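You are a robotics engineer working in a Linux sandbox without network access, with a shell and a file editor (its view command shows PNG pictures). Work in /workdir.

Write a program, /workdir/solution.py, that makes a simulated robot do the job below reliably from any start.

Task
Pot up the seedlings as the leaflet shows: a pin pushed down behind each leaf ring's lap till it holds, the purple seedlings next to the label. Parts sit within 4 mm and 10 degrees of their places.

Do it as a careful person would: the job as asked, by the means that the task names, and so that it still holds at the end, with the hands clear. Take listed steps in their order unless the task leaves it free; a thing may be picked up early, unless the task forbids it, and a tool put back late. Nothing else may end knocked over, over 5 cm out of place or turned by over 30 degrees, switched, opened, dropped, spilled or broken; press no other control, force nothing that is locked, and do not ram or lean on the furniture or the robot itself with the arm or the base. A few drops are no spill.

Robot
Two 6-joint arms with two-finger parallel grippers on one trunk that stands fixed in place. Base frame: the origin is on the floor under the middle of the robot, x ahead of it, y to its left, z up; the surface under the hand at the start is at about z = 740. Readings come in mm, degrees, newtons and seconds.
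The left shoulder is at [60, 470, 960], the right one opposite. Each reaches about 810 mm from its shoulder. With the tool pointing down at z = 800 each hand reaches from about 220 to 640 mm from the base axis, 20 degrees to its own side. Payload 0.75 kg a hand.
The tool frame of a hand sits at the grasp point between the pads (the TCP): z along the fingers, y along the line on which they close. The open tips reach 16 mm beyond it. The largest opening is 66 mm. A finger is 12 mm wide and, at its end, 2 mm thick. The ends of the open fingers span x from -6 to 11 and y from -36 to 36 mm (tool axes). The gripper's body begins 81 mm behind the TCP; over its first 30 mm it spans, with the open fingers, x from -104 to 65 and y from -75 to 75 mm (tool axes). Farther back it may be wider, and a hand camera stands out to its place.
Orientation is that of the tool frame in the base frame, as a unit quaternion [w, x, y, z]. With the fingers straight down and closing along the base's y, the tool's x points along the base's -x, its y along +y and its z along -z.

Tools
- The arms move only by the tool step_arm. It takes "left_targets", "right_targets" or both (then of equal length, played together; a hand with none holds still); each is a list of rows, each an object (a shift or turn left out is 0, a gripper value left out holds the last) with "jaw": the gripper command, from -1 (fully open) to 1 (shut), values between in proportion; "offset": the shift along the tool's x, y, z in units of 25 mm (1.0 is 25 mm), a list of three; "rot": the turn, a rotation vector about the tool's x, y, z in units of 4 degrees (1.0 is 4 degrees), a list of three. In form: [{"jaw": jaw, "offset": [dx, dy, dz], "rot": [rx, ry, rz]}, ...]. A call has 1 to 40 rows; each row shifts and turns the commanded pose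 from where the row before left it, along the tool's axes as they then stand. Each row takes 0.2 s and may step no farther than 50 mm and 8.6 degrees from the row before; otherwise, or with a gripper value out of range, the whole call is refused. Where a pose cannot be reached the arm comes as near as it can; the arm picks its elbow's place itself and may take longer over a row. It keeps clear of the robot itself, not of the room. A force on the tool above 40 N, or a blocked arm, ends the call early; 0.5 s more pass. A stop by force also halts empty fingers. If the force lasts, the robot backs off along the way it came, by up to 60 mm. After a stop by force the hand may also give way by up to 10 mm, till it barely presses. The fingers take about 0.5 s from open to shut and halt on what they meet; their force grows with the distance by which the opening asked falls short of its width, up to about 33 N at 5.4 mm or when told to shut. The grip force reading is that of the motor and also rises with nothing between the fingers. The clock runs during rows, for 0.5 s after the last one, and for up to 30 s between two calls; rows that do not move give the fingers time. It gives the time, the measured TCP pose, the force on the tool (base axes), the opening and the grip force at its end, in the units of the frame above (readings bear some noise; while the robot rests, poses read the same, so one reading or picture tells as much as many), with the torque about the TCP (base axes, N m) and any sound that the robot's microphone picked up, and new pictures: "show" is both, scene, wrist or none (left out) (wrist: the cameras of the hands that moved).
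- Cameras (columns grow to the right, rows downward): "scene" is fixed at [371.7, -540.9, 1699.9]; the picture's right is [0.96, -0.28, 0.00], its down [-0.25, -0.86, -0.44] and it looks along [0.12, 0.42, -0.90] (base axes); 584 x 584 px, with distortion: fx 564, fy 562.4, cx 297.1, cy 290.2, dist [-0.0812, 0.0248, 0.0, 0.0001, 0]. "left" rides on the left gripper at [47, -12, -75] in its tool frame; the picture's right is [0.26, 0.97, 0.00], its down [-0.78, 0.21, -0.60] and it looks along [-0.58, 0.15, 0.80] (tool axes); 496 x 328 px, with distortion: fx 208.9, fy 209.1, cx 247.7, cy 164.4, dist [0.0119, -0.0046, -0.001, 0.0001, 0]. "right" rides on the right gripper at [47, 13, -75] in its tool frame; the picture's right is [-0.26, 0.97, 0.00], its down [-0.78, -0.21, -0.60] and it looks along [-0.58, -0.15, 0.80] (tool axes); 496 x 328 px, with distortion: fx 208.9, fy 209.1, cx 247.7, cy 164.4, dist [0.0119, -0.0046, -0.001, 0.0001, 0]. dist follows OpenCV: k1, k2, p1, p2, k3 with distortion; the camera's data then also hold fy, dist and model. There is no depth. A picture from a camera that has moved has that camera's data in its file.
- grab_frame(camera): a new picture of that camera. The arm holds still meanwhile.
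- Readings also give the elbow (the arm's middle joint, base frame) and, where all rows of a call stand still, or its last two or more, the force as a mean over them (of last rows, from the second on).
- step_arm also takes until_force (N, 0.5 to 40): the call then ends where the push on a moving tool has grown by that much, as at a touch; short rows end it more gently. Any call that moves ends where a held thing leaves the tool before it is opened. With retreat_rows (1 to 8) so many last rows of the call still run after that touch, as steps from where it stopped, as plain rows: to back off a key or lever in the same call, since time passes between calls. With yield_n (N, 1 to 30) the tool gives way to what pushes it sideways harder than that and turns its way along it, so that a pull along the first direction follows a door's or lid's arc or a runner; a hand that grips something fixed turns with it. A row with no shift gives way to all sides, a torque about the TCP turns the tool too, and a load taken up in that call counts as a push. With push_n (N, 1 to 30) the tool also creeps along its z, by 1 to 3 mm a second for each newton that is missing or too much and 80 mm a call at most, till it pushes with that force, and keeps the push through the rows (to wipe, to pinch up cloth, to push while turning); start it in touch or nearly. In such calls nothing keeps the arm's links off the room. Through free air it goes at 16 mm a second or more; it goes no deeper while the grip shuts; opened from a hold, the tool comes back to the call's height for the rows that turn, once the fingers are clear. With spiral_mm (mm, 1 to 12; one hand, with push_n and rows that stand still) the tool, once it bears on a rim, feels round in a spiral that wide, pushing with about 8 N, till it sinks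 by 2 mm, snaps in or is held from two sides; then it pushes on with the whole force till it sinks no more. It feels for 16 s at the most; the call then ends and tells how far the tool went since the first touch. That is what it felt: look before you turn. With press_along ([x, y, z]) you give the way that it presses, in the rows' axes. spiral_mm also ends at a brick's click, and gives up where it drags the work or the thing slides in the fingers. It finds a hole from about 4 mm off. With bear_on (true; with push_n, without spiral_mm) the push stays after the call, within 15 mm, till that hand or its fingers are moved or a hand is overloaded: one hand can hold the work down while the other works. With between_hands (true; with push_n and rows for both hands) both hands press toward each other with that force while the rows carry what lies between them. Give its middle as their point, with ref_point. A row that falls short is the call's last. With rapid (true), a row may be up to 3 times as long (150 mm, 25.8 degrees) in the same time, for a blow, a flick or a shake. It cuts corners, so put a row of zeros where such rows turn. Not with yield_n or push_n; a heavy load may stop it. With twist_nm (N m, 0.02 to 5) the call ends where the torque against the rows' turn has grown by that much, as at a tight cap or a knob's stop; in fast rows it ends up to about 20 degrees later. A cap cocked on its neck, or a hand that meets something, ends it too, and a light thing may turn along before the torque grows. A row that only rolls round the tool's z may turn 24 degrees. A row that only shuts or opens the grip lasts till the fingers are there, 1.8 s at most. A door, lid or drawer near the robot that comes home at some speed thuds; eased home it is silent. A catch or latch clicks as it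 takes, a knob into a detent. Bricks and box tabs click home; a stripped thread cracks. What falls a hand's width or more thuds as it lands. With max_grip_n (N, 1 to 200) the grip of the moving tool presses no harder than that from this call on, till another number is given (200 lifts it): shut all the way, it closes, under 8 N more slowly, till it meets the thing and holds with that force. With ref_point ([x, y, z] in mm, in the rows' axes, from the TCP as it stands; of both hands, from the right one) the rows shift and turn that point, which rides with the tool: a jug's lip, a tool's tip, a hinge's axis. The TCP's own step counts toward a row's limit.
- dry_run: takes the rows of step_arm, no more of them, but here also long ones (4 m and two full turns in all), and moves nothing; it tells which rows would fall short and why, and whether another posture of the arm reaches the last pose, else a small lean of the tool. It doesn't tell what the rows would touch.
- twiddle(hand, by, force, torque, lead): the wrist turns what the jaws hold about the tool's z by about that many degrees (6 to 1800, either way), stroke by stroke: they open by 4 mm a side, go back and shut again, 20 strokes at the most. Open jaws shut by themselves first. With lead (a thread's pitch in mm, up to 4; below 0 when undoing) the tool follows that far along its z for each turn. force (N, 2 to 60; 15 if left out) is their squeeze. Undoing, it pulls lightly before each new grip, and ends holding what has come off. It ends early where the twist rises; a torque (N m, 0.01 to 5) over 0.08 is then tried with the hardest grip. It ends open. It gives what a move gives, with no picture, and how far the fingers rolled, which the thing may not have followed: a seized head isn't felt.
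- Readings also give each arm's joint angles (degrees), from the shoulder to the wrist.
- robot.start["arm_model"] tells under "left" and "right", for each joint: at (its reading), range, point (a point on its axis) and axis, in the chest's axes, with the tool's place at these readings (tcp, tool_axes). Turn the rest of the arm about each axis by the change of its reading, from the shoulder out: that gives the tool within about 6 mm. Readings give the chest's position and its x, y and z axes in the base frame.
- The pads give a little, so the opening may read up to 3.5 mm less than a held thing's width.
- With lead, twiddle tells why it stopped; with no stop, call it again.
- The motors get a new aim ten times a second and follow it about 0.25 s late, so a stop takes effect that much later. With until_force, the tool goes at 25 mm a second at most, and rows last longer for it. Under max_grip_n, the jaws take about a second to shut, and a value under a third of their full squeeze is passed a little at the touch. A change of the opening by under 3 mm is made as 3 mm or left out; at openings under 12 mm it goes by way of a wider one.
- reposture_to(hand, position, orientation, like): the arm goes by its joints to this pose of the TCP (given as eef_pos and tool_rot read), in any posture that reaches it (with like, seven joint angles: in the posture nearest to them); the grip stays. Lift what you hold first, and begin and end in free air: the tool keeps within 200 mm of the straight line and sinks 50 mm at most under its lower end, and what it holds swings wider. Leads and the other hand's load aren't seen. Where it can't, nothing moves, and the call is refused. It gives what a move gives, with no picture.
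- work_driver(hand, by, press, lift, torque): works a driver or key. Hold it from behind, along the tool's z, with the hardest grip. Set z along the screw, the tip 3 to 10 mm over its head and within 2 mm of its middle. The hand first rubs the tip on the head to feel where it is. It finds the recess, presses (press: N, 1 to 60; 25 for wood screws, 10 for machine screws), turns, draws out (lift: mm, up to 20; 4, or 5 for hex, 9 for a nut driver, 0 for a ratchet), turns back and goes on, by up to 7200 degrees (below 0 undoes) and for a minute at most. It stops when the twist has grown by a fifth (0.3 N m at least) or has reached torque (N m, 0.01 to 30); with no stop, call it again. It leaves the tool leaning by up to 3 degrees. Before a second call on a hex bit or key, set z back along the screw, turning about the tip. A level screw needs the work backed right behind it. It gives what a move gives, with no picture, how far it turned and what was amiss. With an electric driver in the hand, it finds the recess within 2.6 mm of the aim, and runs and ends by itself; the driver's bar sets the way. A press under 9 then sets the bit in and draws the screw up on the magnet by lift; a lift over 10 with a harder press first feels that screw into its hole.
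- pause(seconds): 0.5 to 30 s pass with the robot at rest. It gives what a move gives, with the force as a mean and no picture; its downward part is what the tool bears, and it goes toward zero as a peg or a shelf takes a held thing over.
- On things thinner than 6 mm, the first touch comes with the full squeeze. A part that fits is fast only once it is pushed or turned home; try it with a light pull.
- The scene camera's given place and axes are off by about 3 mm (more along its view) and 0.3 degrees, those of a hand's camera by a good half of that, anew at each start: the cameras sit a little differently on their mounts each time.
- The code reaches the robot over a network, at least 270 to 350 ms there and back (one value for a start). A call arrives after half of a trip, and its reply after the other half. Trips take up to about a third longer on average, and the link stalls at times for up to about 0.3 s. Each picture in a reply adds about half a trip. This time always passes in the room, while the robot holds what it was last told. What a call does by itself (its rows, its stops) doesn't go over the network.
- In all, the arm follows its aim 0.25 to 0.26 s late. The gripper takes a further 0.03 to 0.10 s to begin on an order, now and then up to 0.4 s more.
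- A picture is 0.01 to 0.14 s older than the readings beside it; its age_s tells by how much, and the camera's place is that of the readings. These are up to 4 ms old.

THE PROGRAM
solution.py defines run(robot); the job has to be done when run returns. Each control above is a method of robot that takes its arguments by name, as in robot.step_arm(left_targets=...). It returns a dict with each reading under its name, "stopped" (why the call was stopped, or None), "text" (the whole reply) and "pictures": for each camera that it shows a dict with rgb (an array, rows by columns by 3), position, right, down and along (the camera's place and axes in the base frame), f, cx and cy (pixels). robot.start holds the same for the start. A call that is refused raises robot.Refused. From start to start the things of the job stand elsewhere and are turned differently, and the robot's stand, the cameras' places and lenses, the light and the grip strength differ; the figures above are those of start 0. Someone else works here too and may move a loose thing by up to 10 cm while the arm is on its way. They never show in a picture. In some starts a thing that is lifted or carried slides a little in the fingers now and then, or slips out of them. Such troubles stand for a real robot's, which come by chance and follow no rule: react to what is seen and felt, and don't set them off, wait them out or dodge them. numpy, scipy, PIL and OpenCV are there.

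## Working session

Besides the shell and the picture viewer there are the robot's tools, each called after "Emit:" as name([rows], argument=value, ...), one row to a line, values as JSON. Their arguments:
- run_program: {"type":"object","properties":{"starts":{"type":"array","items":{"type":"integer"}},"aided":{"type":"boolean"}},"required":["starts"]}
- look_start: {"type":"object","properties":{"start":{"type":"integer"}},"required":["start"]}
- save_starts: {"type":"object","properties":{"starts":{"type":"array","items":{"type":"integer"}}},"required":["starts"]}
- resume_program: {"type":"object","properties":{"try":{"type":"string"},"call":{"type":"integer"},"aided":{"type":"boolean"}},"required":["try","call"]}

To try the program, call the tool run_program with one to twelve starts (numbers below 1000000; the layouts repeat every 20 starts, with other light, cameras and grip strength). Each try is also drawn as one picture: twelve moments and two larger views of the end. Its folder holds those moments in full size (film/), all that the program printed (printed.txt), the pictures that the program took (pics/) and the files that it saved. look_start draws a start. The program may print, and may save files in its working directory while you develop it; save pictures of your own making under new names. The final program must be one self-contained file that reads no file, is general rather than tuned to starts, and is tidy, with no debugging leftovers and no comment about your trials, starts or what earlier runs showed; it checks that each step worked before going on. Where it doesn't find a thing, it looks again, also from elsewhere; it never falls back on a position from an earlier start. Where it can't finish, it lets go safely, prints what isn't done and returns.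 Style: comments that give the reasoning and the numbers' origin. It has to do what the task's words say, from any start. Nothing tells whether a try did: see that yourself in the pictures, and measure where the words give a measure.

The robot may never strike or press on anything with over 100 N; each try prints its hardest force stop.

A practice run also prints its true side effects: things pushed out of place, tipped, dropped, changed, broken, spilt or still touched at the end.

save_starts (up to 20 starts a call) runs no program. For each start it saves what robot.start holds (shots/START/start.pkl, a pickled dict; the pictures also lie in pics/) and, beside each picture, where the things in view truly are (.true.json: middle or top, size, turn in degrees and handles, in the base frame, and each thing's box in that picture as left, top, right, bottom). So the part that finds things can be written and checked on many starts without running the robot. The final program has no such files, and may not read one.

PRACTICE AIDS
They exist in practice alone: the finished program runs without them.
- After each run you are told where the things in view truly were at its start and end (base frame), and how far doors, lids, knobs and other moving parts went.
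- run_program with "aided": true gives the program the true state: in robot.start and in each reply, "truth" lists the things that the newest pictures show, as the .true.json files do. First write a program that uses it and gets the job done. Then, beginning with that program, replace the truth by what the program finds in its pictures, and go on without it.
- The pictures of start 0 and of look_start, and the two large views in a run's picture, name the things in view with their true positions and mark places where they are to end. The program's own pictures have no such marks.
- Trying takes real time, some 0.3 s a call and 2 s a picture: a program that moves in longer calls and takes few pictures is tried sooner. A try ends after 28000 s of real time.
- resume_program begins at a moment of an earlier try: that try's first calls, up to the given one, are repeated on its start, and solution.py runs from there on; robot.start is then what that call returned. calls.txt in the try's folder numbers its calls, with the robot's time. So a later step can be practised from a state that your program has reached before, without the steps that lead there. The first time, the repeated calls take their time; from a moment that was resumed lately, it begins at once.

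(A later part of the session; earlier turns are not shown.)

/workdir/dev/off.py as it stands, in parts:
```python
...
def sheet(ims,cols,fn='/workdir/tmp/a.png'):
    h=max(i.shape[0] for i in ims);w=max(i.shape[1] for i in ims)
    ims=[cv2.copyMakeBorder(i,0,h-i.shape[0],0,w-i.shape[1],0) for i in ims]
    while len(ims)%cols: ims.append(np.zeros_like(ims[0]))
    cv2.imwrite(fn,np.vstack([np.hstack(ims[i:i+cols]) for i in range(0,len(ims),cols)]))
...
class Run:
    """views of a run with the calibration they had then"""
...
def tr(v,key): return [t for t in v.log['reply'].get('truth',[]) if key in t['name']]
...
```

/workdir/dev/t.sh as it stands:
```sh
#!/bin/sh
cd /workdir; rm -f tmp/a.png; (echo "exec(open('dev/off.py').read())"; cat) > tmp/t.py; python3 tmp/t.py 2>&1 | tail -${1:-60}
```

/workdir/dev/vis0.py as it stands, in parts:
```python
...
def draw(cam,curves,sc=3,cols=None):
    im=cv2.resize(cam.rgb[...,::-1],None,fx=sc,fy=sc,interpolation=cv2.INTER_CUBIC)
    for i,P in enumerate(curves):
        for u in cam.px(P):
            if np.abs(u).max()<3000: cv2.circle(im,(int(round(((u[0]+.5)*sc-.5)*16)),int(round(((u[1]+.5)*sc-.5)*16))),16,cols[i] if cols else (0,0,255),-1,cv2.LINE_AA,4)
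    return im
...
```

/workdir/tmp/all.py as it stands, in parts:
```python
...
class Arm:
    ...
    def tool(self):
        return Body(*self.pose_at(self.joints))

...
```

```bash
cd /workdir && cat src/s2_arm.py
```

```text
# ---------------------------------------------------------------------------
# The arms
# ---------------------------------------------------------------------------
OPEN = 66.0  # largest opening
SHUT = 0.5  # a smaller reading means empty fingers; on a pin it is 1.2
TIP = np.array([4.0, 0.0, 15.0])  # middle of the fingers' ends in the tool frame
TIP_CORNERS = np.array([[-6.0, 0.0, 16.0], [11.0, 0.0, 16.0]])  # as the robot's description gives them

# Friction holds each joint (base, shoulder, elbow, forearm, wrist, roll) anywhere in a band
# about its command, and the arm's weight shifts that band. These are the leads of the command
# that keep a joint going backward and forward, as small test steps show them with the hand
# 500 mm out. They are refined from the readings while the arm works.
LEADS = np.array([[-0.27, -1.90, -1.00, -0.15, -0.17, -0.35], [0.23, -0.29, -0.20, 0.15, 0.07, 0.15]])
SMALLEST_STEP = np.array([0.04, 0.04, 0.08, 0.04, 0.03, 0.1])  # under 0.5 mm at the tool
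STIFFNESS = 2400.0  # of shoulder and elbow, in N mm per degree, as measured against the tray
EASY_REACH = 580.0  # of the wrist from the shoulder, with the elbow still bent by 30 degrees


def eased(rows):
    """Shares of a way for each row, slower at both ends."""
    t = np.linspace(0, 1, int(1.2 * rows) + 2)[1:]
    return t - np.sin(2 * np.pi * t) / (4 * np.pi)


class Arm:
    """One arm: kinematics, moves that make up for the joints' friction, pictures.

    Poses given to and returned by its methods are true ones: the motors' readings
    corrected by `error` (an offset for each joint and a shift), which `calibrate`
    finds from pictures of the tray.
    """

    def __init__(self, robot, side):
        self.robot, self.side = robot, side
        model = robot.start["arm_model"][side]
        points = np.array(model["point"])
        self.shoulder = points[1] + robot.start["chest position"]
        self.upper = np.linalg.norm(points[3] - points[1])
        self.fore = np.linalg.norm(points[5] - points[3])
        self.hand = np.linalg.norm(model["tcp"] - points[5])
        self.error = np.zeros(9)
        self.leads, self.doubt = LEADS.copy(), np.full(6, 0.1)
        self.opening, self.snapped, self.astray = OPEN, False, True
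        self.held = self.source = None  # the part in the hand: in the tool frame, and where it came from
        self.grip = None  # the tool's pose when it took that part
        self.lost_at = None  # where a part may have been left behind
        self.read(robot.start)
        self.command = self.joints.copy()
        picture, (place, axes) = robot.start["pictures"][side], self.forward(self.joints)
        self.mount_axes = axes.T @ camera_axes(picture)
        self.mount = axes.T @ (picture["position"] - place)

    # -- kinematics: a base turn, two links and a wrist whose three axes meet --

    def forward(self, q):
        a, b = np.radians([q[1], q[1] + q[2]])
        out = self.upper * np.sin(a) + self.fore * np.sin(b)
        high = self.upper * np.cos(a) + self.fore * np.cos(b)
        axes = about_z(q[0]) @ about_y(q[1] + q[2]) @ about_z(q[3]) @ about_y(q[4]) @ about_z(q[5])
        return self.shoulder + out * heading(q[0]) + high * UP + self.hand * axes[:, 2], axes

    def inverse(self, place, axes):
        wrist = place - self.hand * axes[:, 2] - self.shoulder
        cosine = (wrist @ wrist - self.upper ** 2 - self.fore ** 2) / (2 * self.upper * self.fore)
        bend = np.arccos(np.clip(cosine, -1, 1))
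        lift = np.arctan2(np.hypot(*wrist[:2]), wrist[2]) - np.arctan2(
            self.fore * np.sin(bend), self.upper + self.fore * np.cos(bend))
        m = (about_z(bearing(wrist)) @ about_y(np.degrees(lift + bend))).T @ axes
        return np.r_[bearing(wrist), np.degrees([
            lift, bend, np.arctan2(m[1, 2], m[0, 2]), np.arccos(np.clip(m[2, 2], -1, 1)),
            np.arctan2(m[2, 1], -m[2, 0])])]

    def slack(self, place, axes):
        """Degrees left before the arm is too stretched, folded or twisted to work well.

        The shoulder ends at 81 degrees from upright and the roll at 175; a straight
        elbow or wrist is singular.
        """
        q = self.joints_for(place, axes)
        return min(77 - q[1], (q[2] - 34) / 2, 150 - q[2], (q[4] - 18) / 2, 118 - q[4],
                   (75 - abs(q[3])) / 2, (165 - abs(q[5])) / 2)

    # -- readings --

    def read(self, reply):
        self.reply = reply
        w, *v = unit(np.array(reply[self.side + "_tool_rot"]))
        axes = turn(unit(np.array(v)) * 2 * np.degrees(np.arctan2(np.linalg.norm(v), w)))
        self.joints = self.inverse(np.array(reply[self.side + "_eef_pos"]), axes)
        self.width = reply[self.side + "_width"]
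        self.snapped |= "snap" in reply["text"]

    def pose_at(self, joints, error=None):
        error = self.error if error is None else error
        place, axes = self.forward(joints + error[:6])
        return place + error[6:], axes

    def joints_for(self, place, axes):
        return self.inverse(place - self.error[6:], axes) - self.error[:6]

    @property
    def place(self):
        return self.pose_at(self.joints)[0]

    @property
    def axes(self):
        return self.pose_at(self.joints)[1]

    @property
    def tool(self):
        return Body(*self.pose_at(self.joints))

    def point(self, in_tool):
        return self.tool.point(in_tool)

    # -- moving --

    def rows_for(self, commands):
        """Rows of step_arm for joint commands, and for each row the number of commands before it."""
        rows, done, (place, axes) = [], [], self.forward(self.command)
        jaw = float(np.clip(1 - 2 * self.opening / OPEN, -1, 1))
        for index, q in enumerate(commands):
            next_place, next_axes = self.forward(q)
            shift, spin = next_place - place, turn_of(axes.T @ next_axes)
            parts = int(max(np.linalg.norm(shift) / 48, np.linalg.norm(spin) / 8.3)) + 1
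            for _ in range(parts):
                rows.append({"jaw": jaw, "offset": (axes.T @ shift / parts / 25).round(6).tolist(),
                             "rot": (spin / parts / 4).round(6).tolist()})
                done.append(index)
                axes = axes @ turn(spin / parts)
            place, axes = next_place, next_axes
        return rows, done

    def send(self, commands, look=False, **options):
        """Play joint commands. Returns the picture at their end, if asked for."""
        while len(commands):
            rows, done = self.rows_for(commands)
            count = len(commands) if len(rows) <= 40 else done[40]
            shown = {"show": "wrist"} if look and count == len(commands) else {}
            targets = [row for row, index in zip(rows, done) if index < count]
            self.read(self.robot.step_arm(**{self.side + "_targets": targets}, **shown, **options))
            self.command, stopped = np.array(commands[count - 1], float), self.reply["stopped"]
            if stopped or "out of reach" in self.reply["text"]:
                # The rest of the rows was dropped, and the arm is now told to stay where it is.
                self.command = self.joints + np.minimum(self.lead(self.joints, 1), 0)  # it has sagged since
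                self.doubt, self.astray = self.doubt + 0.1, True
                if "left the tool" not in (stopped or ""):
                    raise Trouble(f"the {self.side} arm stopped: {stopped or 'out of reach'}")
                # A light grip on something soft sets this stop off, too. So the place is noted,
                # the move goes on, and the next picture tells whether the thing is gone.
                self.lost_at = self.place
                row = re.search(r"row (\d+)", stopped)
                count = min(done[int(row.group(1)) - 1] if row else count, len(commands) - 1)
            commands = commands[count:]
        return View(self) if look else None

    def lead(self, q, way):
        """How far the command must lie ahead of joints that go one way (-1, 1) or are to rest (0)."""
        place, axes = self.forward(q)
        load = apart(place - 0.7 * self.hand * axes[:, 2], self.shoulder) / 500  # on the shoulder
        return (self.leads.mean(0) + way * (self.leads[1] - self.leads[0]) / 2) * [1, load, 1, 1, 1, 1]

    def follow(self, path, look=False, free=True):
        """Lead the joints along a path, and leave them in the middle of their bands, where they don't creep.

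        Unless the hand may bear on something (`free` false), the lag that is left at the
        end teaches where the bands lie.
        """
        commands, start, last, way = [], self.joints, self.joints, np.zeros(6)
        for q in path:
            moves = np.abs(q - last) > SMALLEST_STEP
            way, last = np.where(moves, np.sign(q - last), way), np.where(moves, q, last)
            commands.append(last + self.lead(last, way))
        view = self.send(commands + commands[-1:] * 2 + [last + self.lead(last, 0)], look)
        if free:
            # A Kalman filter on each band's place; a single move ends about 0.15 degrees off by chance.
            self.doubt += 0.001 + 0.0002 * np.abs(last - start).max()
            short = np.clip(last - self.joints, -1, 1)
            gain = self.doubt / (self.doubt + 0.15 ** 2) * ((way != 0) | (np.abs(short) > 0.2))
            self.doubt *= 1 - gain
            usual = LEADS[1] - LEADS[0]
            width = np.clip(self.leads[1] - self.leads[0] + 0.1 * way * np.clip(short, -0.2, 0.2), 0.6 * usual, 2 * usual)
            self.leads = self.leads.mean(0) + gain * short + np.outer([-0.5, 0.5], width)
        return view

    def reposture(self, place, axes):
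        """Go to a pose in free air by the robot's own planner, after which the command is known exactly."""
        q = self.joints_for(place, axes)
        q = q + self.lead(q, 0)
        place, axes = self.forward(q)
        half_turn = np.radians(turn_of(axes)) / 2
        angle = np.linalg.norm(half_turn)
        try:
            self.read(self.robot.reposture_to(
                hand=self.side, position=place.tolist(), orientation=[np.cos(angle), *(np.sin(angle) * unit(half_turn))]))
            self.command, self.leads = q, self.leads - self.leads.mean(0) + LEADS.mean(0)
        except self.robot.Refused:
            pass  # nothing has moved, and `follow` learns the lag in time
        self.doubt, self.astray = self.doubt + 0.02, False

    def straight(self, start, end, step):
        """Joint angles along a straight line between two poses, at about `step` mm a row."""
        spin = turn_of(end[1] @ start[1].T)
        rows = max(np.linalg.norm(end[0] - start[0]) / step, np.linalg.norm(spin) / min(5.0, step / 2))
        return [self.joints_for(start[0] + s * (end[0] - start[0]), turn(s * spin) @ start[1]) for s in eased(rows)]

    def move(self, place, axes=None, step=15.0, look=False, free=True):
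        end = place, self.axes if axes is None else axes
        return self.follow(self.straight((self.place, self.axes), end, step), look, free)

    def within_reach(self, place, axes):
        """The place, drawn toward the shoulder as far as the arm needs it."""
        back = unit(at(self.shoulder - place, 0))
        return next((place + d * back for d in range(0, 300, 4) if self.joints_for(place + d * back, axes)[2] > 20), place)

    def travel(self, place, axes, height, look=False):
        """Up to `height`, across and down again.

        Across it goes joint by joint, which never winds the wrist past its stop and bows
        upward, not downward.
        """
        stops = [(self.place, self.axes)]
        for p, a in stops[0], (place, axes):
            stops.append((self.within_reach(at(p, max(height, p[2])), a), a))
        if self.astray and height:  # after a stop the command is known only roughly
            self.move(*stops[1])
            self.reposture(*stops[1])
            stops[0] = stops[1]
        first, last = (self.joints_for(*stop) for stop in stops[1:])
        rows = max(np.linalg.norm(stops[2][0] - stops[1][0]) / 30, np.abs(last - first).max() / 6)
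        return self.follow(self.straight(*stops[:2], 20) + [first + s * (last - first) for s in eased(rows)]
                           + self.straight(stops[2], (place, axes), 15), look)

    def lean_for(self, points, facing):
        """The least lean with which the tool reaches points near the table, facing that way."""
        offset = (np.asarray(points) - self.shoulder)[..., :2]
        along = offset @ heading(facing)[:2]
        room = along ** 2 - (offset ** 2).sum(-1) + EASY_REACH ** 2
        needed = np.where(room > 0, along - np.sqrt(np.abs(room)), np.inf)
        return np.degrees(np.arcsin(np.clip(needed / self.hand, 0, 1)))

    def facing(self, point):
        return bearing(point - self.shoulder)

    def jacobian(self, in_tool):
        """Shift of a point of the tool per degree of each joint."""
        def where(q):
            place, axes = self.pose_at(q)
            return place + axes @ in_tool
        return np.array([(where(self.joints + d) - where(self.joints)) / 0.01 for d in np.eye(6) * 0.01]).T

    def nudge(self, shift, in_tool, look=False, free=True):
        """Shift a point of the tool by a millimetre or two.

        The big joints stick and slip in steps of 1 to 2 mm, the wrist's in steps of a
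        third of that. So the wrist does all sideways work and the shoulder the height.
        """
        used, rows = ([1, 3, 4], 3) if shift[2] else ([3, 4], 2)
        change = np.zeros(6)
        change[used] = np.linalg.solve(self.jacobian(in_tool)[:rows, used], shift[:rows])
        return self.follow([self.joints + change], look, free)

    def trim(self, in_tool, target, within=0.7, height=2.0, tries=6):
        """Take out what friction has left of a move, going by the readings."""
        for _ in range(tries):
            miss = target - self.point(in_tool)
            miss[2] *= abs(miss[2]) > height
            if np.linalg.norm(miss) < within or self.astray:
                break
            if np.linalg.norm(miss) < 6:
                self.nudge(miss, in_tool)
            else:
                self.move(self.place + miss, step=3.0)

    def bring(self, in_tool, target, axes, within=0.7, step=10.0):
        """Bring a point of the tool to a target."""
        self.move(target - axes @ in_tool, axes, step)
        self.trim(in_tool, target, within)

    def ease(self, in_tool, mouth, depth):
        """Let a point of the tool sink into a hole in the smallest steps that friction allows, lined up before each.

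        1.2 N are a step of 2 or 3 mm in free air. It ends early where 3 N more don't move the
        point, or half of that at the hole's mouth, where it may stand on an edge.
        """
        target, load, enough = mouth - depth * UP, 1.2, 1.2
        for _ in range(25):
            above = self.point(in_tool)[2] - mouth[2]
            if above < -depth or load > enough + (1.5 if -2 < above < 3.5 else 3):
                break
            arc = self.jacobian(in_tool)[:, 1]  # the shoulder's arc leads inward, so each step starts farther out
            aim = target + 1.3 * arc / arc[2]
            self.trim(in_tool, aim, 0.7, np.inf, 3)
            height = self.point(in_tool)[2]
            self.bear(in_tool, aim, load)
            load, enough = (load, load) if self.point(in_tool)[2] < height - 0.8 else (load + 0.65, enough)

    def press(self, in_tool, target, most):
        """Push a point of the tool down to a target, or until a snap is heard or it bears `most` newtons.

        Sending the tool deeper would not do: under load the shoulder lags behind and the wrist
        doesn't, which swings the tips out by half the lag. So the load is put on shoulder and
        elbow in small steps, and the wrist keeps the point over the target.
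        """
        load, self.snapped = 0.0, False
        for _ in range(50):
            if self.snapped or load > most or self.point(in_tool)[2] < target[2]:
                break
            arc = self.jacobian(in_tool)[:, 1]
            self.bear(in_tool, target + arc / arc[2], 1.5 + 1.2 * load)
            load = max((self.command - self.joints - self.lead(self.joints, 1))[1] / self.give(in_tool)[1], 0)
        for rest in np.arange(load - 6, 0, -6):
            self.bear(in_tool, target, rest)

    def give(self, in_tool):
        """Degrees by which shoulder and elbow yield to each newton from below."""
        return -np.degrees(self.jacobian(in_tool)[2]) * [0, 1, 1, 0, 0, 0] / STIFFNESS

    def bear(self, in_tool, target, load):
        """Hold a point of the tool over a target, and bear down on it with a load."""
        miss, change = (target - self.point(in_tool))[:2], np.zeros(6)
        if np.linalg.norm(miss) > 0.7:
            change[3:5] = np.linalg.solve(self.jacobian(in_tool)[:2, 3:5], miss)
        way = np.r_[0, 1, 0, np.clip(change[3:5] / 0.1, -1, 1), 0]
        command = self.joints + change + self.lead(self.joints, way) + load * self.give(in_tool)
        self.send([(self.command + command) / 2, command])

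    def jaws(self, opening, force=200, rows=4):
        self.opening = opening
        self.send([self.command] * rows, max_grip_n=force)

    def look(self):
        return self.send([self.command], look=True)
```

```bash
cd /workdir && cat src/s7_plant.py; cat dev/e20.py | head -90; cat dev/off.py
```

```text
def leaf_outline(centre, half_axes, slopes):
    flat = circle((0, 0, 0), 1, 20)[:, :2] * half_axes
    return centre + np.c_[flat, flat @ slopes]


class Seedling(Part):
    """Its frame lies on top of its plug, the big leaves along y and the small one toward x."""

    NAME, HEIGHT, RADII, PERIOD = "seedling", 40.0, (13.7, 16.35), 360  # the plug tapers toward its foot
    IN_HAND = np.array([3.5, 0.0, 7.5])  # the tips reach 9 mm down the plug
    FACINGS = (90, -90, 75, 105, -75, -105, 60, 120, -60, -120)  # the fingers pass between the big leaves
    OPENING, GRIP, CARRY = 48.0, (0.0, 6), 892.0  # the soft plug gives by 4 mm at that
    LOOK, HOVERS = 62.0, (62.0, 42.0)
    LEAVES = (leaf_outline((0, 14.8, 33.7), (8.3, 9), (0, 0.28)), leaf_outline((0, -15, 34.3), (8, 9), (0, -0.34)),
              leaf_outline((5.6, 1.8, 35.2), (3.4, 4.7), (1.5, 0.3)))

    def __init__(self, place, axes, colour, potted=False):
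        super().__init__(place, axes)
        self.colour, self.potted = colour, potted
        if potted:  # a ring covers all but 6 mm of the plug, for the camera and for the fingers
            self.IN_HAND = self.IN_HAND + 4 * UP

    def hulls(self):
        plug = np.r_[circle((0, 0, -self.HEIGHT), self.RADII[0], 16), circle((0, 0, 0), self.RADII[1], 16)]
        return [self.point(plug), self.point(np.concatenate([*self.LEAVES, [[0, 0, 0]]]))]

    def plug_outline(self, eye):
        """The plug's outline as seen from a place, in its own frame, counterclockwise."""
        (low, high), foot, eye = self.RADII, np.array([0, 0, -self.HEIGHT]), self.local(eye)
        near = bearing(eye)
        half = np.degrees(np.arccos(min((high + (high - low) * eye[2] / self.HEIGHT) / np.hypot(*eye[:2]), 1)))
        top = arc((0, 0, 0), high, near + 180, 175 - half, 30)
        if half < 25:
            return [top]
        bottom = arc(foot, low, near, half, 14)
        return [top, line(top[-1], bottom[0], 6), bottom, line(bottom[-1], top[0], 6)]

    def fit(self, view, spread=(8, 8, 3, 1, 1, 20), reaches=(9, 6, 4, 2.5, 2), gripped=False, loose=False):
        """The seedling as the outlines of its big leaves and its plug show it, or None."""
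        spread = (8, 8, 8, 12, 12, 20) if loose else spread
        tint, plug = view.tint(self.colour), self.plug_outline(view.eye)
        plug = plug[:1] if self.potted else plug
        # The plug is darker than wood, and redder than mat, tray or ring.
        on_wood = view.read(view.wood(), self.point(np.concatenate(plug) * [1.4, 1.4, 1])).mean() > 0.4
        soil = 1.5 * view.greenness + view.light * on_wood
        bare = view.free * (cv2.dilate(tint, np.ones((5, 5))) < 10)
        front = view.whole if gripped else None  # the leaves are then in front of the fingers

        def outline(values):
            shaped = [self.moved(values).squashed(points, view, values[6] / 30) for points in (*self.LEAVES[:2], *plug)]
            return ([Curve(points, tint, "fall", 6, front) for points in shaped[:2]]
                    + [Curve(points, soil, "rise", 6, bare) for points in shaped[2:]])

        squash, doubt = (31 - view.width, 1.5) if gripped else (0.0, 0.01)
        fit = Fit(view, outline, np.r_[np.zeros(6), squash], [*spread, doubt], reaches)
        seedling = self.moved(fit.values)
        seedling.match, (plug_share, plug_seen) = fit, fit.share_of(2, 2 + len(plug))
        leafy = all((view.read(tint, seedling.point((leaf + leaf.mean(0)) / 2)) > 5).mean() > 0.5 for leaf in self.LEAVES[:2])
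        return seedling if leafy and fit.share_of(0, 2)[0] > 0.25 and plug_share * plug_seen >= 8 else None

    def fit_held(self, view):
        return self.fit(view, (3, 3, 3, 3, 3, 4), gripped=True)

    def small_leaf(self, view):
        return view.read(view.tint(self.colour), self.point((self.LEAVES[2] + self.LEAVES[2].mean(0)) / 2)).mean()

    @classmethod
    def search(cls, view, centre, half, level=BOARD):
        """Upright seedlings round a place: two leaves of one colour, 30 mm apart."""
        found, yaws = [], np.arange(0, 180, 10)
        x, y = np.meshgrid(*[np.arange(-15, 16) * 2.0] * 2, indexing="ij")
        for colour in "green", "purple":
            leafy, seen, grid = view.plan((view.tint(colour) > 12).astype(np.float32), centre, level + 74, half, 2.0)
            scores = []
            for c, s, _ in map(heading, yaws):
                off = np.hypot(c * x + s * y, np.abs(c * y - s * x) - 15)
                scores.append(local_mean(leafy, seen, off < 7, 0.9) - local_mean(leafy, seen, (off > 11) & (off < 15), 0.5))
            for k, i, j in peaks(np.where(np.array(scores) > 0.45, scores, np.nan), 6, (37, 15, 15)):
                seedling = cls(at(grid[i, j], level + cls.HEIGHT), about_z(yaws[k]), colour).fit(view, reaches=(5, 3, 2))
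                if seedling and seedling.match.share > 0.45:  # overexposed, the label's plate looks green, too
                    found.append(max(seedling, seedling.upright(180), key=lambda way: way.small_leaf(view)))
        return cls.distinct(found)


class Label(Part):
    """Its frame lies in the middle of its upper edge, x along the plate. Both faces are alike."""

    NAME, HEIGHT, PERIOD, MOST_LEAN = "label", 82.0, 180, 50
    IN_HAND = np.array([3.5, 0.0, -2.0])
    FACINGS = (90,)  # held by its edges, so that the hand may lean as far as the reach asks for
    OPENING, GRIP, CARRY = OPEN, (0.0, 6), 930.0
    LOOK, HOVERS = 40.0, (60.0, 36.0)
    SIDE = np.array([[0, 0, -82], [2, 0, -82], [7.1, 0, -74], [7.1, 0, -58], [7.1, 0, -31.7], [27.7, 0, -31.7], [27.7, 0, 0]])
    OUTLINE = np.r_[SIDE, SIDE[::-1] * [-1, 1, 1]]

    def hulls(self):
        pieces = self.OUTLINE[5:9], self.OUTLINE[np.abs(self.OUTLINE[:, 0]) < 8]  # plate and stem
        return [self.point([p + [0, y, 0] for p in piece for y in (-1, 1)]) for piece in pieces]

    def fit(self, view, spread=(8, 8, 3, 2, 2, 15), reaches=(10, 7, 4, 2.5, 2), gripped=False, loose=False):
        spread = (8, 8, 8, 15, 15, 15) if loose else spread
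        tint, eye, edges = view.tint("yellow"), self.local(view.eye), []
        shown = self.OUTLINE if gripped else self.OUTLINE[3:-3]  # a holder or the slot hides its end
        for a, b in zip(shown, shown[1:]):
            # Of an edge that is turned toward the camera, the far face makes the outline.
            far = np.cross([0, 1, 0], b - a) @ (eye - a) > 0
            edges.append(line(a, b, 8 if np.linalg.norm(b - a) > 5 else 2) + [0, np.sign(eye[1]) * (-1.2 if far else 1.2), 0])

        def outline(values):
            return [Curve(self.moved(values).point(edge), tint, "fall" if eye[1] < 0 else "rise", 8) for edge in edges]

        fit = Fit(view, outline, np.zeros(6), spread, reaches)
        label = self.moved(fit.values)
        label.match = fit
        return label if fit.share > 0.7 and fit.hit.sum() > 24 else None

    def fit_held(self, view):
        return self.fit(view, (3, 3, 3, 6, 6, 3), gripped=True)

    def seen_from(self, place):
        """The same label, with its y pointing away from a place."""
        return self.upright(180 * (self.axes[:, 1] @ (self.place - place) < 0))

    @classmethod
    def search(cls, view, centre, half, level=BOARD):
        """The upright label: a yellow patch, and the pose near it that covers it best."""
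        # Unlike wood and leaves, it has as much red as green, also where it is overexposed.
        yellow = (view.tint("yellow") - np.abs(view.greenness - view.grey(view.greenness)) > 15) & (view.free > 0)
        _, patches, stats, middles = cv2.connectedComponentsWithStats(yellow.astype(np.uint8))
        found = []
        for index in 1 + np.nonzero(stats[1:, cv2.CC_STAT_AREA] > 120)[0]:
            top = at(view.on_level(middles[index], level + cls.HEIGHT - 21), level + cls.HEIGHT)

            def overlap(label):
                plate, stem = (view.silhouette(hull) for hull in label.hulls())
                return ((plate | stem) & (patches == index)).sum() / ((plate | stem) | (patches == index)).sum()

            if apart(top, centre) < half:
                found.append(max((cls(top, about_z(yaw)) for yaw in range(0, 180, 6)), key=overlap).fit(view))
        return cls.distinct(found)


UNTIL=None
KEY={'ring':'ring','pin':'pin','seedling':'seedl','label':'label'}
def _sh(self,a,r):
    arm=a[0];r=arm.source;return (arm.held.NAME,'at',B(r),'true',tru(arm,KEY[r.NAME],r.place),'lean %.0f'%tilt_of(-arm.axes[:,2]),'w',arm.width)
trace(Job,'take',_sh)
trace(Job,'carry',lambda s,a,r:(a[0].held.place.round(1),turn_of(a[0].held.axes.T@a[0].axes.T@a[1].axes).round(1),'sh %.2f'%a[0].held.match.share if hasattr(a[0].held,'match') else '','w',a[0].width))
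trace(Job,'track_tray',lambda s,a,r:(None if r is None else round(r,1),s.tray.round(1)))
trace(Job,'check',lambda s,a,r:(a[1].NAME,a[2],B(s.seated[a[1].NAME,a[2]]),'true',tru(a[0],KEY[a[1].NAME],s.on_tray(a[1]).place),'tray',[(t['centre'],t['yaw']) for t in things(a[0].reply,'tray')]))
trace(Job,'relay_place',lambda s,a,r:B(r))
trace(Job,'find',lambda s,a,r:(r.NAME,r.colour,B(r),len(s.loose)))
trace(Arm,"press",lambda s,a,r:(s.snapped,(s.point(a[0])-a[1]).round(1)))
trace(Arm,"ease",lambda s,a,r:(s.point(a[0])-a[1]).round(1))
trace(Job,'see_board')
trace(Job,'see_ring',lambda s,a,r:r and (B(r),r.sure,'tip in ring',r.local(a[0].arm.point(a[0].arm.held.foot)).round(1)))
_be=Arm.bear
def _bear(self,in_tool,target,load):
    _be(self,in_tool,target,load);log('  bear z %.1f load %.1f'%(self.point(in_tool)[2],load),(self.point(in_tool)-target).round(1),'lag %.1f'%((self.command-self.joints-self.lead(self.joints,1))[1]/self.give(in_tool)[1]),'F',self.force[2],'w',self.width)
Arm.bear=_bear
logtrims()
for _n in ('tray',*KEY):
    def _mk(name,f):
        def wrapper(self,k):
            log('##',name,k,'t=%.0f'%max(self.left.reply['time'],self.right.reply['time']))
            try: f(self,k)
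            except Trouble as e: log('FAILED',name,k,e);raise
            if not any(n==name for n,_ in self.undone()):
                checkpoint(self,name,self.left.robot)
                if name==UNTIL: raise Done()
        return wrapper
    setattr(Job,'seat_'+_n,_mk(_n,getattr(Job,'seat_'+_n)))
class Done(Exception): pass
_run=run
def run(robot):
    try:
        if robot.start['time']<1: return _run(robot)
        j=restore(robot);j.goal=j.goal if j.goal is not None else j.tray.copy()
        j.work()
        for a in j.left,j.right: j.leave(a)
    except Done: pass
    except Trouble as e: log('TROUBLE',e)
    finally: dump(robot)
"""offline helpers: load the source parts and saved views"""
import glob,pickle,json,sys,numpy as np,cv2
open('/workdir/tmp/all.py','w').write(''.join(open(f).read() for f in sorted(glob.glob('/workdir/src/s*.py'))))
exec(compile(open('/workdir/tmp/all.py').read(),'/workdir/tmp/all.py','exec'))
class FakeRobot:
    def __init__(s,start): s.start=pickle.load(open(f'/workdir/shots/{start%20}/start.pkl','rb')) if isinstance(start,int) else start
def truth(start):
    out={}
    for c in('scene','left','right'):
        for t in json.load(open(f'/workdir/shots/{start%20}/pics/000_{c}.true.json'))['things']: out[(t['name'],tuple(t['centre']))]=t
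    return list(out.values())
def pic(fn):
    c=json.load(open(fn+'.json'));c['rgb']=cv2.imread(fn+'.png')[...,::-1].copy();c['position']=np.array(c['position']);return c
def load(arm,fn,width=66): return View(arm,{'pictures':{arm.side:pic(fn)},arm.side+'_width':width})
def draw(view,fit=None,pts=(),sc=2,crop=None,gain=1,text=None,mask=False):
    im=np.clip(view.rgb[...,::-1]*gain,0,255).astype(np.uint8)
    if mask: im[view.free<.5,0]=160
    im=cv2.resize(im,None,fx=sc,fy=sc,interpolation=cv2.INTER_CUBIC)
    def dot(u,col):
        if np.abs(u).max()<3000: cv2.circle(im,(int(round(((u[0]+.5)*sc-.5)*16)),int(round(((u[1]+.5)*sc-.5)*16))),17,col,-1,cv2.LINE_AA,4)
    for f in (fit if isinstance(fit,list) else [fit] if fit else []):
        for u,h,s in zip(view.project(np.concatenate([c.points for c in f.curves])),f.hit,f.seen):
            if s: dot(u,(255,255,0) if h else (0,0,255))
    for P in pts:
        for u in view.project(np.atleast_2d(P)): dot(u,(255,0,255))
    if crop: im=im[int(crop[1]*sc):int(crop[3]*sc),int(crop[0]*sc):int(crop[2]*sc)].copy()
    if text is not None: cv2.putText(im,str(text),(3,14),0,.5,(0,255,255))
    return im
def sheet(ims,cols,fn='/workdir/tmp/a.png'):
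    h=max(i.shape[0] for i in ims);w=max(i.shape[1] for i in ims)
    ims=[cv2.copyMakeBorder(i,0,h-i.shape[0],0,w-i.shape[1],0) for i in ims]
    while len(ims)%cols: ims.append(np.zeros_like(ims[0]))
    cv2.imwrite(fn,np.vstack([np.hstack(ims[i:i+cols]) for i in range(0,len(ims),cols)]))
np.set_printoptions(precision=2,suppress=True,linewidth=170)
def view_of(arm,reply): arm.read(reply);return View(arm)
def views_of(run,side,tag=None):
    d=pickle.load(open(f'/workdir/runs/{run}/log.pkl','rb'));arm=Arm(FakeRobot(d['start']),side)
    L=[l for l in d['log'] if l['side']==side];V=[view_of(arm,l['reply']) for l in L]
    for v,l in zip(V,L): v.log=l
    calibrate_mount(arm,V)
    return arm,[v for v in V if tag in(None,v.log['tag'])]

def calibrated(st,side):
    t=[t for t in truth(st) if 'tray' in t['name']][0];pose=np.array([*t['centre'][:2],t['yaw']])
    arm,V=views_of(f'010_start{st}',side);S=[(v,fit_tray(v,pose,True)) for v in V if v.log['tag']=='tray']
    p,_=calibrate(arm,[s for s in S if s[1]][:7]);arm.error[6:8]+=pose[:2]-p[:2];[v.correct() for v in V];return arm,V

class Run:
    """views of a run with the calibration they had then"""
    def __init__(s,name):
        d=pickle.load(open(glob.glob(f'/workdir/runs/{name}*/log.pkl')[0],'rb'));s.log=d['log'];s.start=d['start'];s.robot=FakeRobot(d['start'])
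    def __getitem__(s,n):
        l=s.log[n];arm=Arm(s.robot,l['side']);arm.error=l['error'];arm.mount=l['mount'];v=view_of(arm,l['reply']);v.log=l;v.n=n;return v
    def tagged(s,tag): return [s[n] for n,l in enumerate(s.log) if tag in l['tag']]
def tr(v,key): return [t for t in v.log['reply'].get('truth',[]) if key in t['name']]
def bundle(views,model,shared,spread,poses,reaches=(5,3,2,2)):
    """shared shape values + 6 free values per view; model(view_index, pose, shared)"""
    x=np.array(shared,float);P=np.array(poses,float);ns=len(x);spread=np.array(spread,float);x0=x.copy();k=P.shape[1]
    for reach in reaches:
        rows=[];b=[]
        for i,v in enumerate(views):
            pr=lambda y:v.project(np.concatenate([c.points for c in model(i,y[ns:],y[:ns])]));y=np.r_[x,P[i]]
            f,nn,seen,m=(np.concatenate(p) for p in zip(*(c.search(v,reach) for c in model(i,P[i],x))))
            h=pr(y);J=np.array([((pr(y+d)-h)*nn).sum(1)/.02 for d in np.eye(len(y))*.02]).T[m]
            A=np.zeros((len(J),ns+k*len(views)));A[:,:ns]=J[:,:ns];A[:,ns+k*i:ns+k*i+k]=J[:,ns:];rows.append(A);b.append(((f-h)*nn).sum(1)[m])
        A=np.vstack(rows);b=np.concatenate(b);ch=np.zeros(A.shape[1]);sc=max(.35,reach/4);pri=np.r_[spread,np.full(P.size,30.)]
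        for _ in range(8):
            w=1/(1+((b-A@ch)/sc)**2)/(2*sc)**2;N=A.T@(A*w[:,None])+np.diag(pri**-2.);ch=np.linalg.solve(N,A.T@(w*b)+np.r_[(x0-x)/spread**2,np.zeros(P.size)])
        x=x+ch[:ns];P=P+ch[ns:].reshape(P.shape)
    return x,P,np.sqrt(np.diag(np.linalg.inv(N)))[:ns],np.median(np.abs(b-A@ch))
def multi(views,model,guess,spread,reaches=(6,4,2.5,2,2)):
    x=np.array(guess,float);spread=np.array(spread,float)
    for reach in reaches:
        A=[];b=[]
        for v in views:
            pr=lambda y:v.project(np.concatenate([c.points for c in model(v,y)]))
            f,nn,seen,m=(np.concatenate(p) for p in zip(*(c.search(v,reach) for c in model(v,x))))
            h=pr(x);A.append(np.array([((pr(x+d)-h)*nn).sum(1)/.02 for d in np.eye(len(x))*.02]).T[m]);b.append(((f-h)*nn).sum(1)[m])
        A=np.vstack(A);b=np.concatenate(b);ch=np.zeros(len(x));sc=max(.4,reach/4)
        for _ in range(8):
            w=1/(1+((b-A@ch)/sc)**2)/(2*sc)**2;N=A.T@(A*w[:,None])+np.diag(spread**-2.);ch=np.linalg.solve(N,A.T@(w*b)+(guess-x)/spread**2)
        x=x+ch
    return x,np.sqrt(np.diag(np.linalg.inv(N))),np.median(np.abs(b-A@ch)),len(b)
```

```bash
cd /workdir && dev/t.sh 40 <<'E'
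R=Run('046_start46')
ims=[]
for n in (146,147,149,150,151,152):
    v=R[n]; print(n,[(t['centre'],t['yaw'],t.get('tilt')) for t in tr(v,'label')],[(t['centre'],t['yaw']) for t in tr(v,'tray')], v.tool.place)
    ims.append(draw(v,sc=1.3,text=n))
sheet(ims,3)
E
tail -75 runs/046_start46/calls.txt | cut -c1-200 | head -70; sed -n 1,60p src/s4_tray.py
```

```text
146 [([657.0, -188.0, 789.0], -88.0, 2)] [([478.0, 121.0, 757.0], -176.0)] [ 654.   -182.69  870.04]
147 [([486.0, 47.0, 852.0], 4.0, 2)] [([478.0, 121.0, 757.0], -176.0)] [480.79  58.44 896.3 ]
149 [([482.0, 44.0, 852.0], 5.0, 2)] [([478.0, 121.0, 757.0], -176.0)] [477.8   55.92 896.27]
150 [([484.0, 46.0, 833.0], 6.0, 2)] [([478.0, 121.0, 757.0], -176.0)] [479.16  57.49 877.74]
151 [([449.0, -24.0, 741.0], 12.0, 90)] [([478.0, 121.0, 757.0], -176.0)] [478.34  57.05 885.67]
152 [([449.0, -24.0, 741.0], 12.0, 90)] [([478.0, 121.0, 757.0], -176.0)] [434.46 -11.88 922.82]
501 1265.4 s step_arm
502 1271.6 s step_arm
503 1275.8 s step_arm
504 1278.6 s step_arm
505 1281.8 s step_arm
506 1286.0 s step_arm
507 1292.9 s step_arm
508 1294.9 s step_arm
509 1297.6 s step_arm
510 1301.1 s step_arm
511 1307.3 s step_arm
512 1310.6 s step_arm
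513 1312.3 s step_arm
514 1314.3 s step_arm
515 1316.0 s step_arm
516 1318.6 s step_arm
517 1327.4 s step_arm
518 1335.5 s step_arm
519 1338.3 s step_arm
520 1340.5 s step_arm
521 1343.2 s step_arm
522 1346.7 s step_arm
523 1352.1 s step_arm
524 1354.5 s step_arm
525 1356.5 s step_arm
526 1360.5 s step_arm
527 1362.1 s step_arm
528 1363.7 s step_arm
529 1366.4 s step_arm
530 1374.1 s step_arm
531 1380.1 s step_arm
532 1384.4 s step_arm
533 1388.8 s step_arm
534 1390.8 s step_arm
535 1392.8 s step_arm
536 1395.9 s step_arm
537 1403.7 s step_arm
538 1409.1 s step_arm
539 1414.2 s step_arm
540 1416.8 s step_arm
541 1419.5 s step_arm
542 1421.1 s step_arm
543 1422.8 s step_arm
544 1424.5 s step_arm
545 1425.7 s step_arm
546 1427.3 s step_arm
547 1428.5 s step_arm
548 1429.8 s step_arm
549 1431.4 s step_arm
550 1433.0 s step_arm
551 1434.6 s step_arm
552 1436.0 s step_arm
553 1437.6 s step_arm
554 1439.2 s step_arm
555 1440.5 s step_arm
556 1442.2 s step_arm
557 1443.8 s step_arm
558 1445.5 s step_arm
559 1446.9 s step_arm
560 1448.5 s step_arm
561 1450.2 s step_arm
562 1451.9 s step_arm
563 1453.2 s step_arm
564 1454.8 s step_arm
565 1456.6 s step_arm
566 1458.3 s step_arm
567 1459.7 s step_arm
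568 1460.9 s step_arm
569 1462.2 s step_arm
570 1464.7 s step_arm
# ---------------------------------------------------------------------------
# The tray. Its frame: x along the rows, y from the front toward the label.
# The sizes of all things were measured in hand camera pictures.
# ---------------------------------------------------------------------------
TABLE = 740.0
BOARD = TABLE + 8  # top of both boards
PLATE = TABLE + 12  # top of the tray's plate, whose edge is 8 mm thick
COLLAR = PLATE + 10
SEAT = PLATE + 2  # what stands in a collar rests at this height
TRAY_HALF = np.array([115.0, 90.0])
SOCKETS = np.array([[x, y, 0.0] for y in (25, -45) for x in (70, 0, -70)])  # label's row first
SLOT = np.array([0.0, 75.0, TABLE + 34])
BOARD_HALF = np.array([150.0, 125.0])
HOLDERS = np.array([[x, -85.0, 0.0] for x in range(-110, 111, 44)])  # of the pins, in their board's frame


def corners(pose, half=TRAY_HALF):
    return placed([[*half * s, 0] for s in ((1, 1), (-1, 1), (-1, -1), (1, -1))], pose)


def plate_edges(view, outline, top):
    """The outline of a plate 8 mm thick: where its side shows, that is the side's lower edge."""
    for a, b in zip(outline, np.roll(outline, -1, 0)):
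        yield line(a, b, 50) + UP * (top - 8 * (np.cross(b - a, view.eye - a)[2] < 0))


def rectangles(view, inside, outside, half, centre, z):
    """Poses of the three best rectangles of a size, with one image high inside and another round them."""
    cell, yaws, scores = 5.0, np.arange(0, 180, 5), []
    x, y = np.meshgrid(*[np.arange(-42, 43) * cell] * 2, indexing="ij")
    (inside, seen, grid), (outside, _, _) = (view.plan(image, centre, z, 350, cell) for image in (inside, outside))
    for c, s, _ in map(heading, yaws):
        beyond = np.maximum(np.abs(c * x + s * y) - half[0], np.abs(c * y - s * x) - half[1])
        scores.append(local_mean(outside, seen, (beyond > 3) & (beyond < 22), 0.3) + local_mean(inside, seen, beyond < -3, 0.4))
    return [np.r_[grid[i, j, :2], yaws[k]] for k, i, j in peaks(np.array(scores), 3, 7)]


def tray_curves(view, values, marks):
    """The plate's outline on the green mat, the tops of the collars' dark walls, and further curves in its frame."""
    curves = [Curve(edge, view.greenness, "rise", 3) for edge in plate_edges(view, corners(values[:3]), PLATE)]
    for socket in placed(SOCKETS, values[:3]):
        near = bearing(view.eye - socket)
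        curves.append(Curve(arc(at(socket, COLLAR - 0.3), 23.75, near, 70, 12), view.light, "fall", 4))
        curves.append(Curve(arc(at(socket, COLLAR - 2.5), 20.25, near + 180, 70, 12), view.light, "rise", 4))
    curves += [Curve(placed(mark.points, values), mark.image, mark.kind, mark.least, mark.free) for mark in marks]
    return shifted(curves, at(values, PLATE), *values[3:])


def fit_tray(view, pose, rough=False, lift=0.0, marks=()):
    """Values: x, y, yaw, and how far the tray seems raised and tilted. None if it isn't there.

    `rough` allows for an arm that is not calibrated yet.
    """
    level = [15, 4, 4] if rough else [1.5, 0.4, 0.4]
    fit = Fit(view, lambda v: tray_curves(view, v, ())[:4], [*pose, 0, 0, 0], [15, 15, 5, *level],
              (20, 14, 8, 4) if rough else (10, 6, 4), np.array([*pose, lift, 0, 0]))
    fit = Fit(view, lambda v: tray_curves(view, v, marks), [*pose, 0, 0, 0], [30, 30, 10, *level], (5, 3, 2, 2), fit.values)
    (outline, outline_seen), (inner, inner_seen) = fit.share_of(0, 4), fit.share_of(4, len(fit.curves))
    # The collars tell front from back. Once that is known they may be hidden, if the outline is clear.
    plain = not rough and (inner_seen < 10 or outline > 0.8 and outline_seen > 30)
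```

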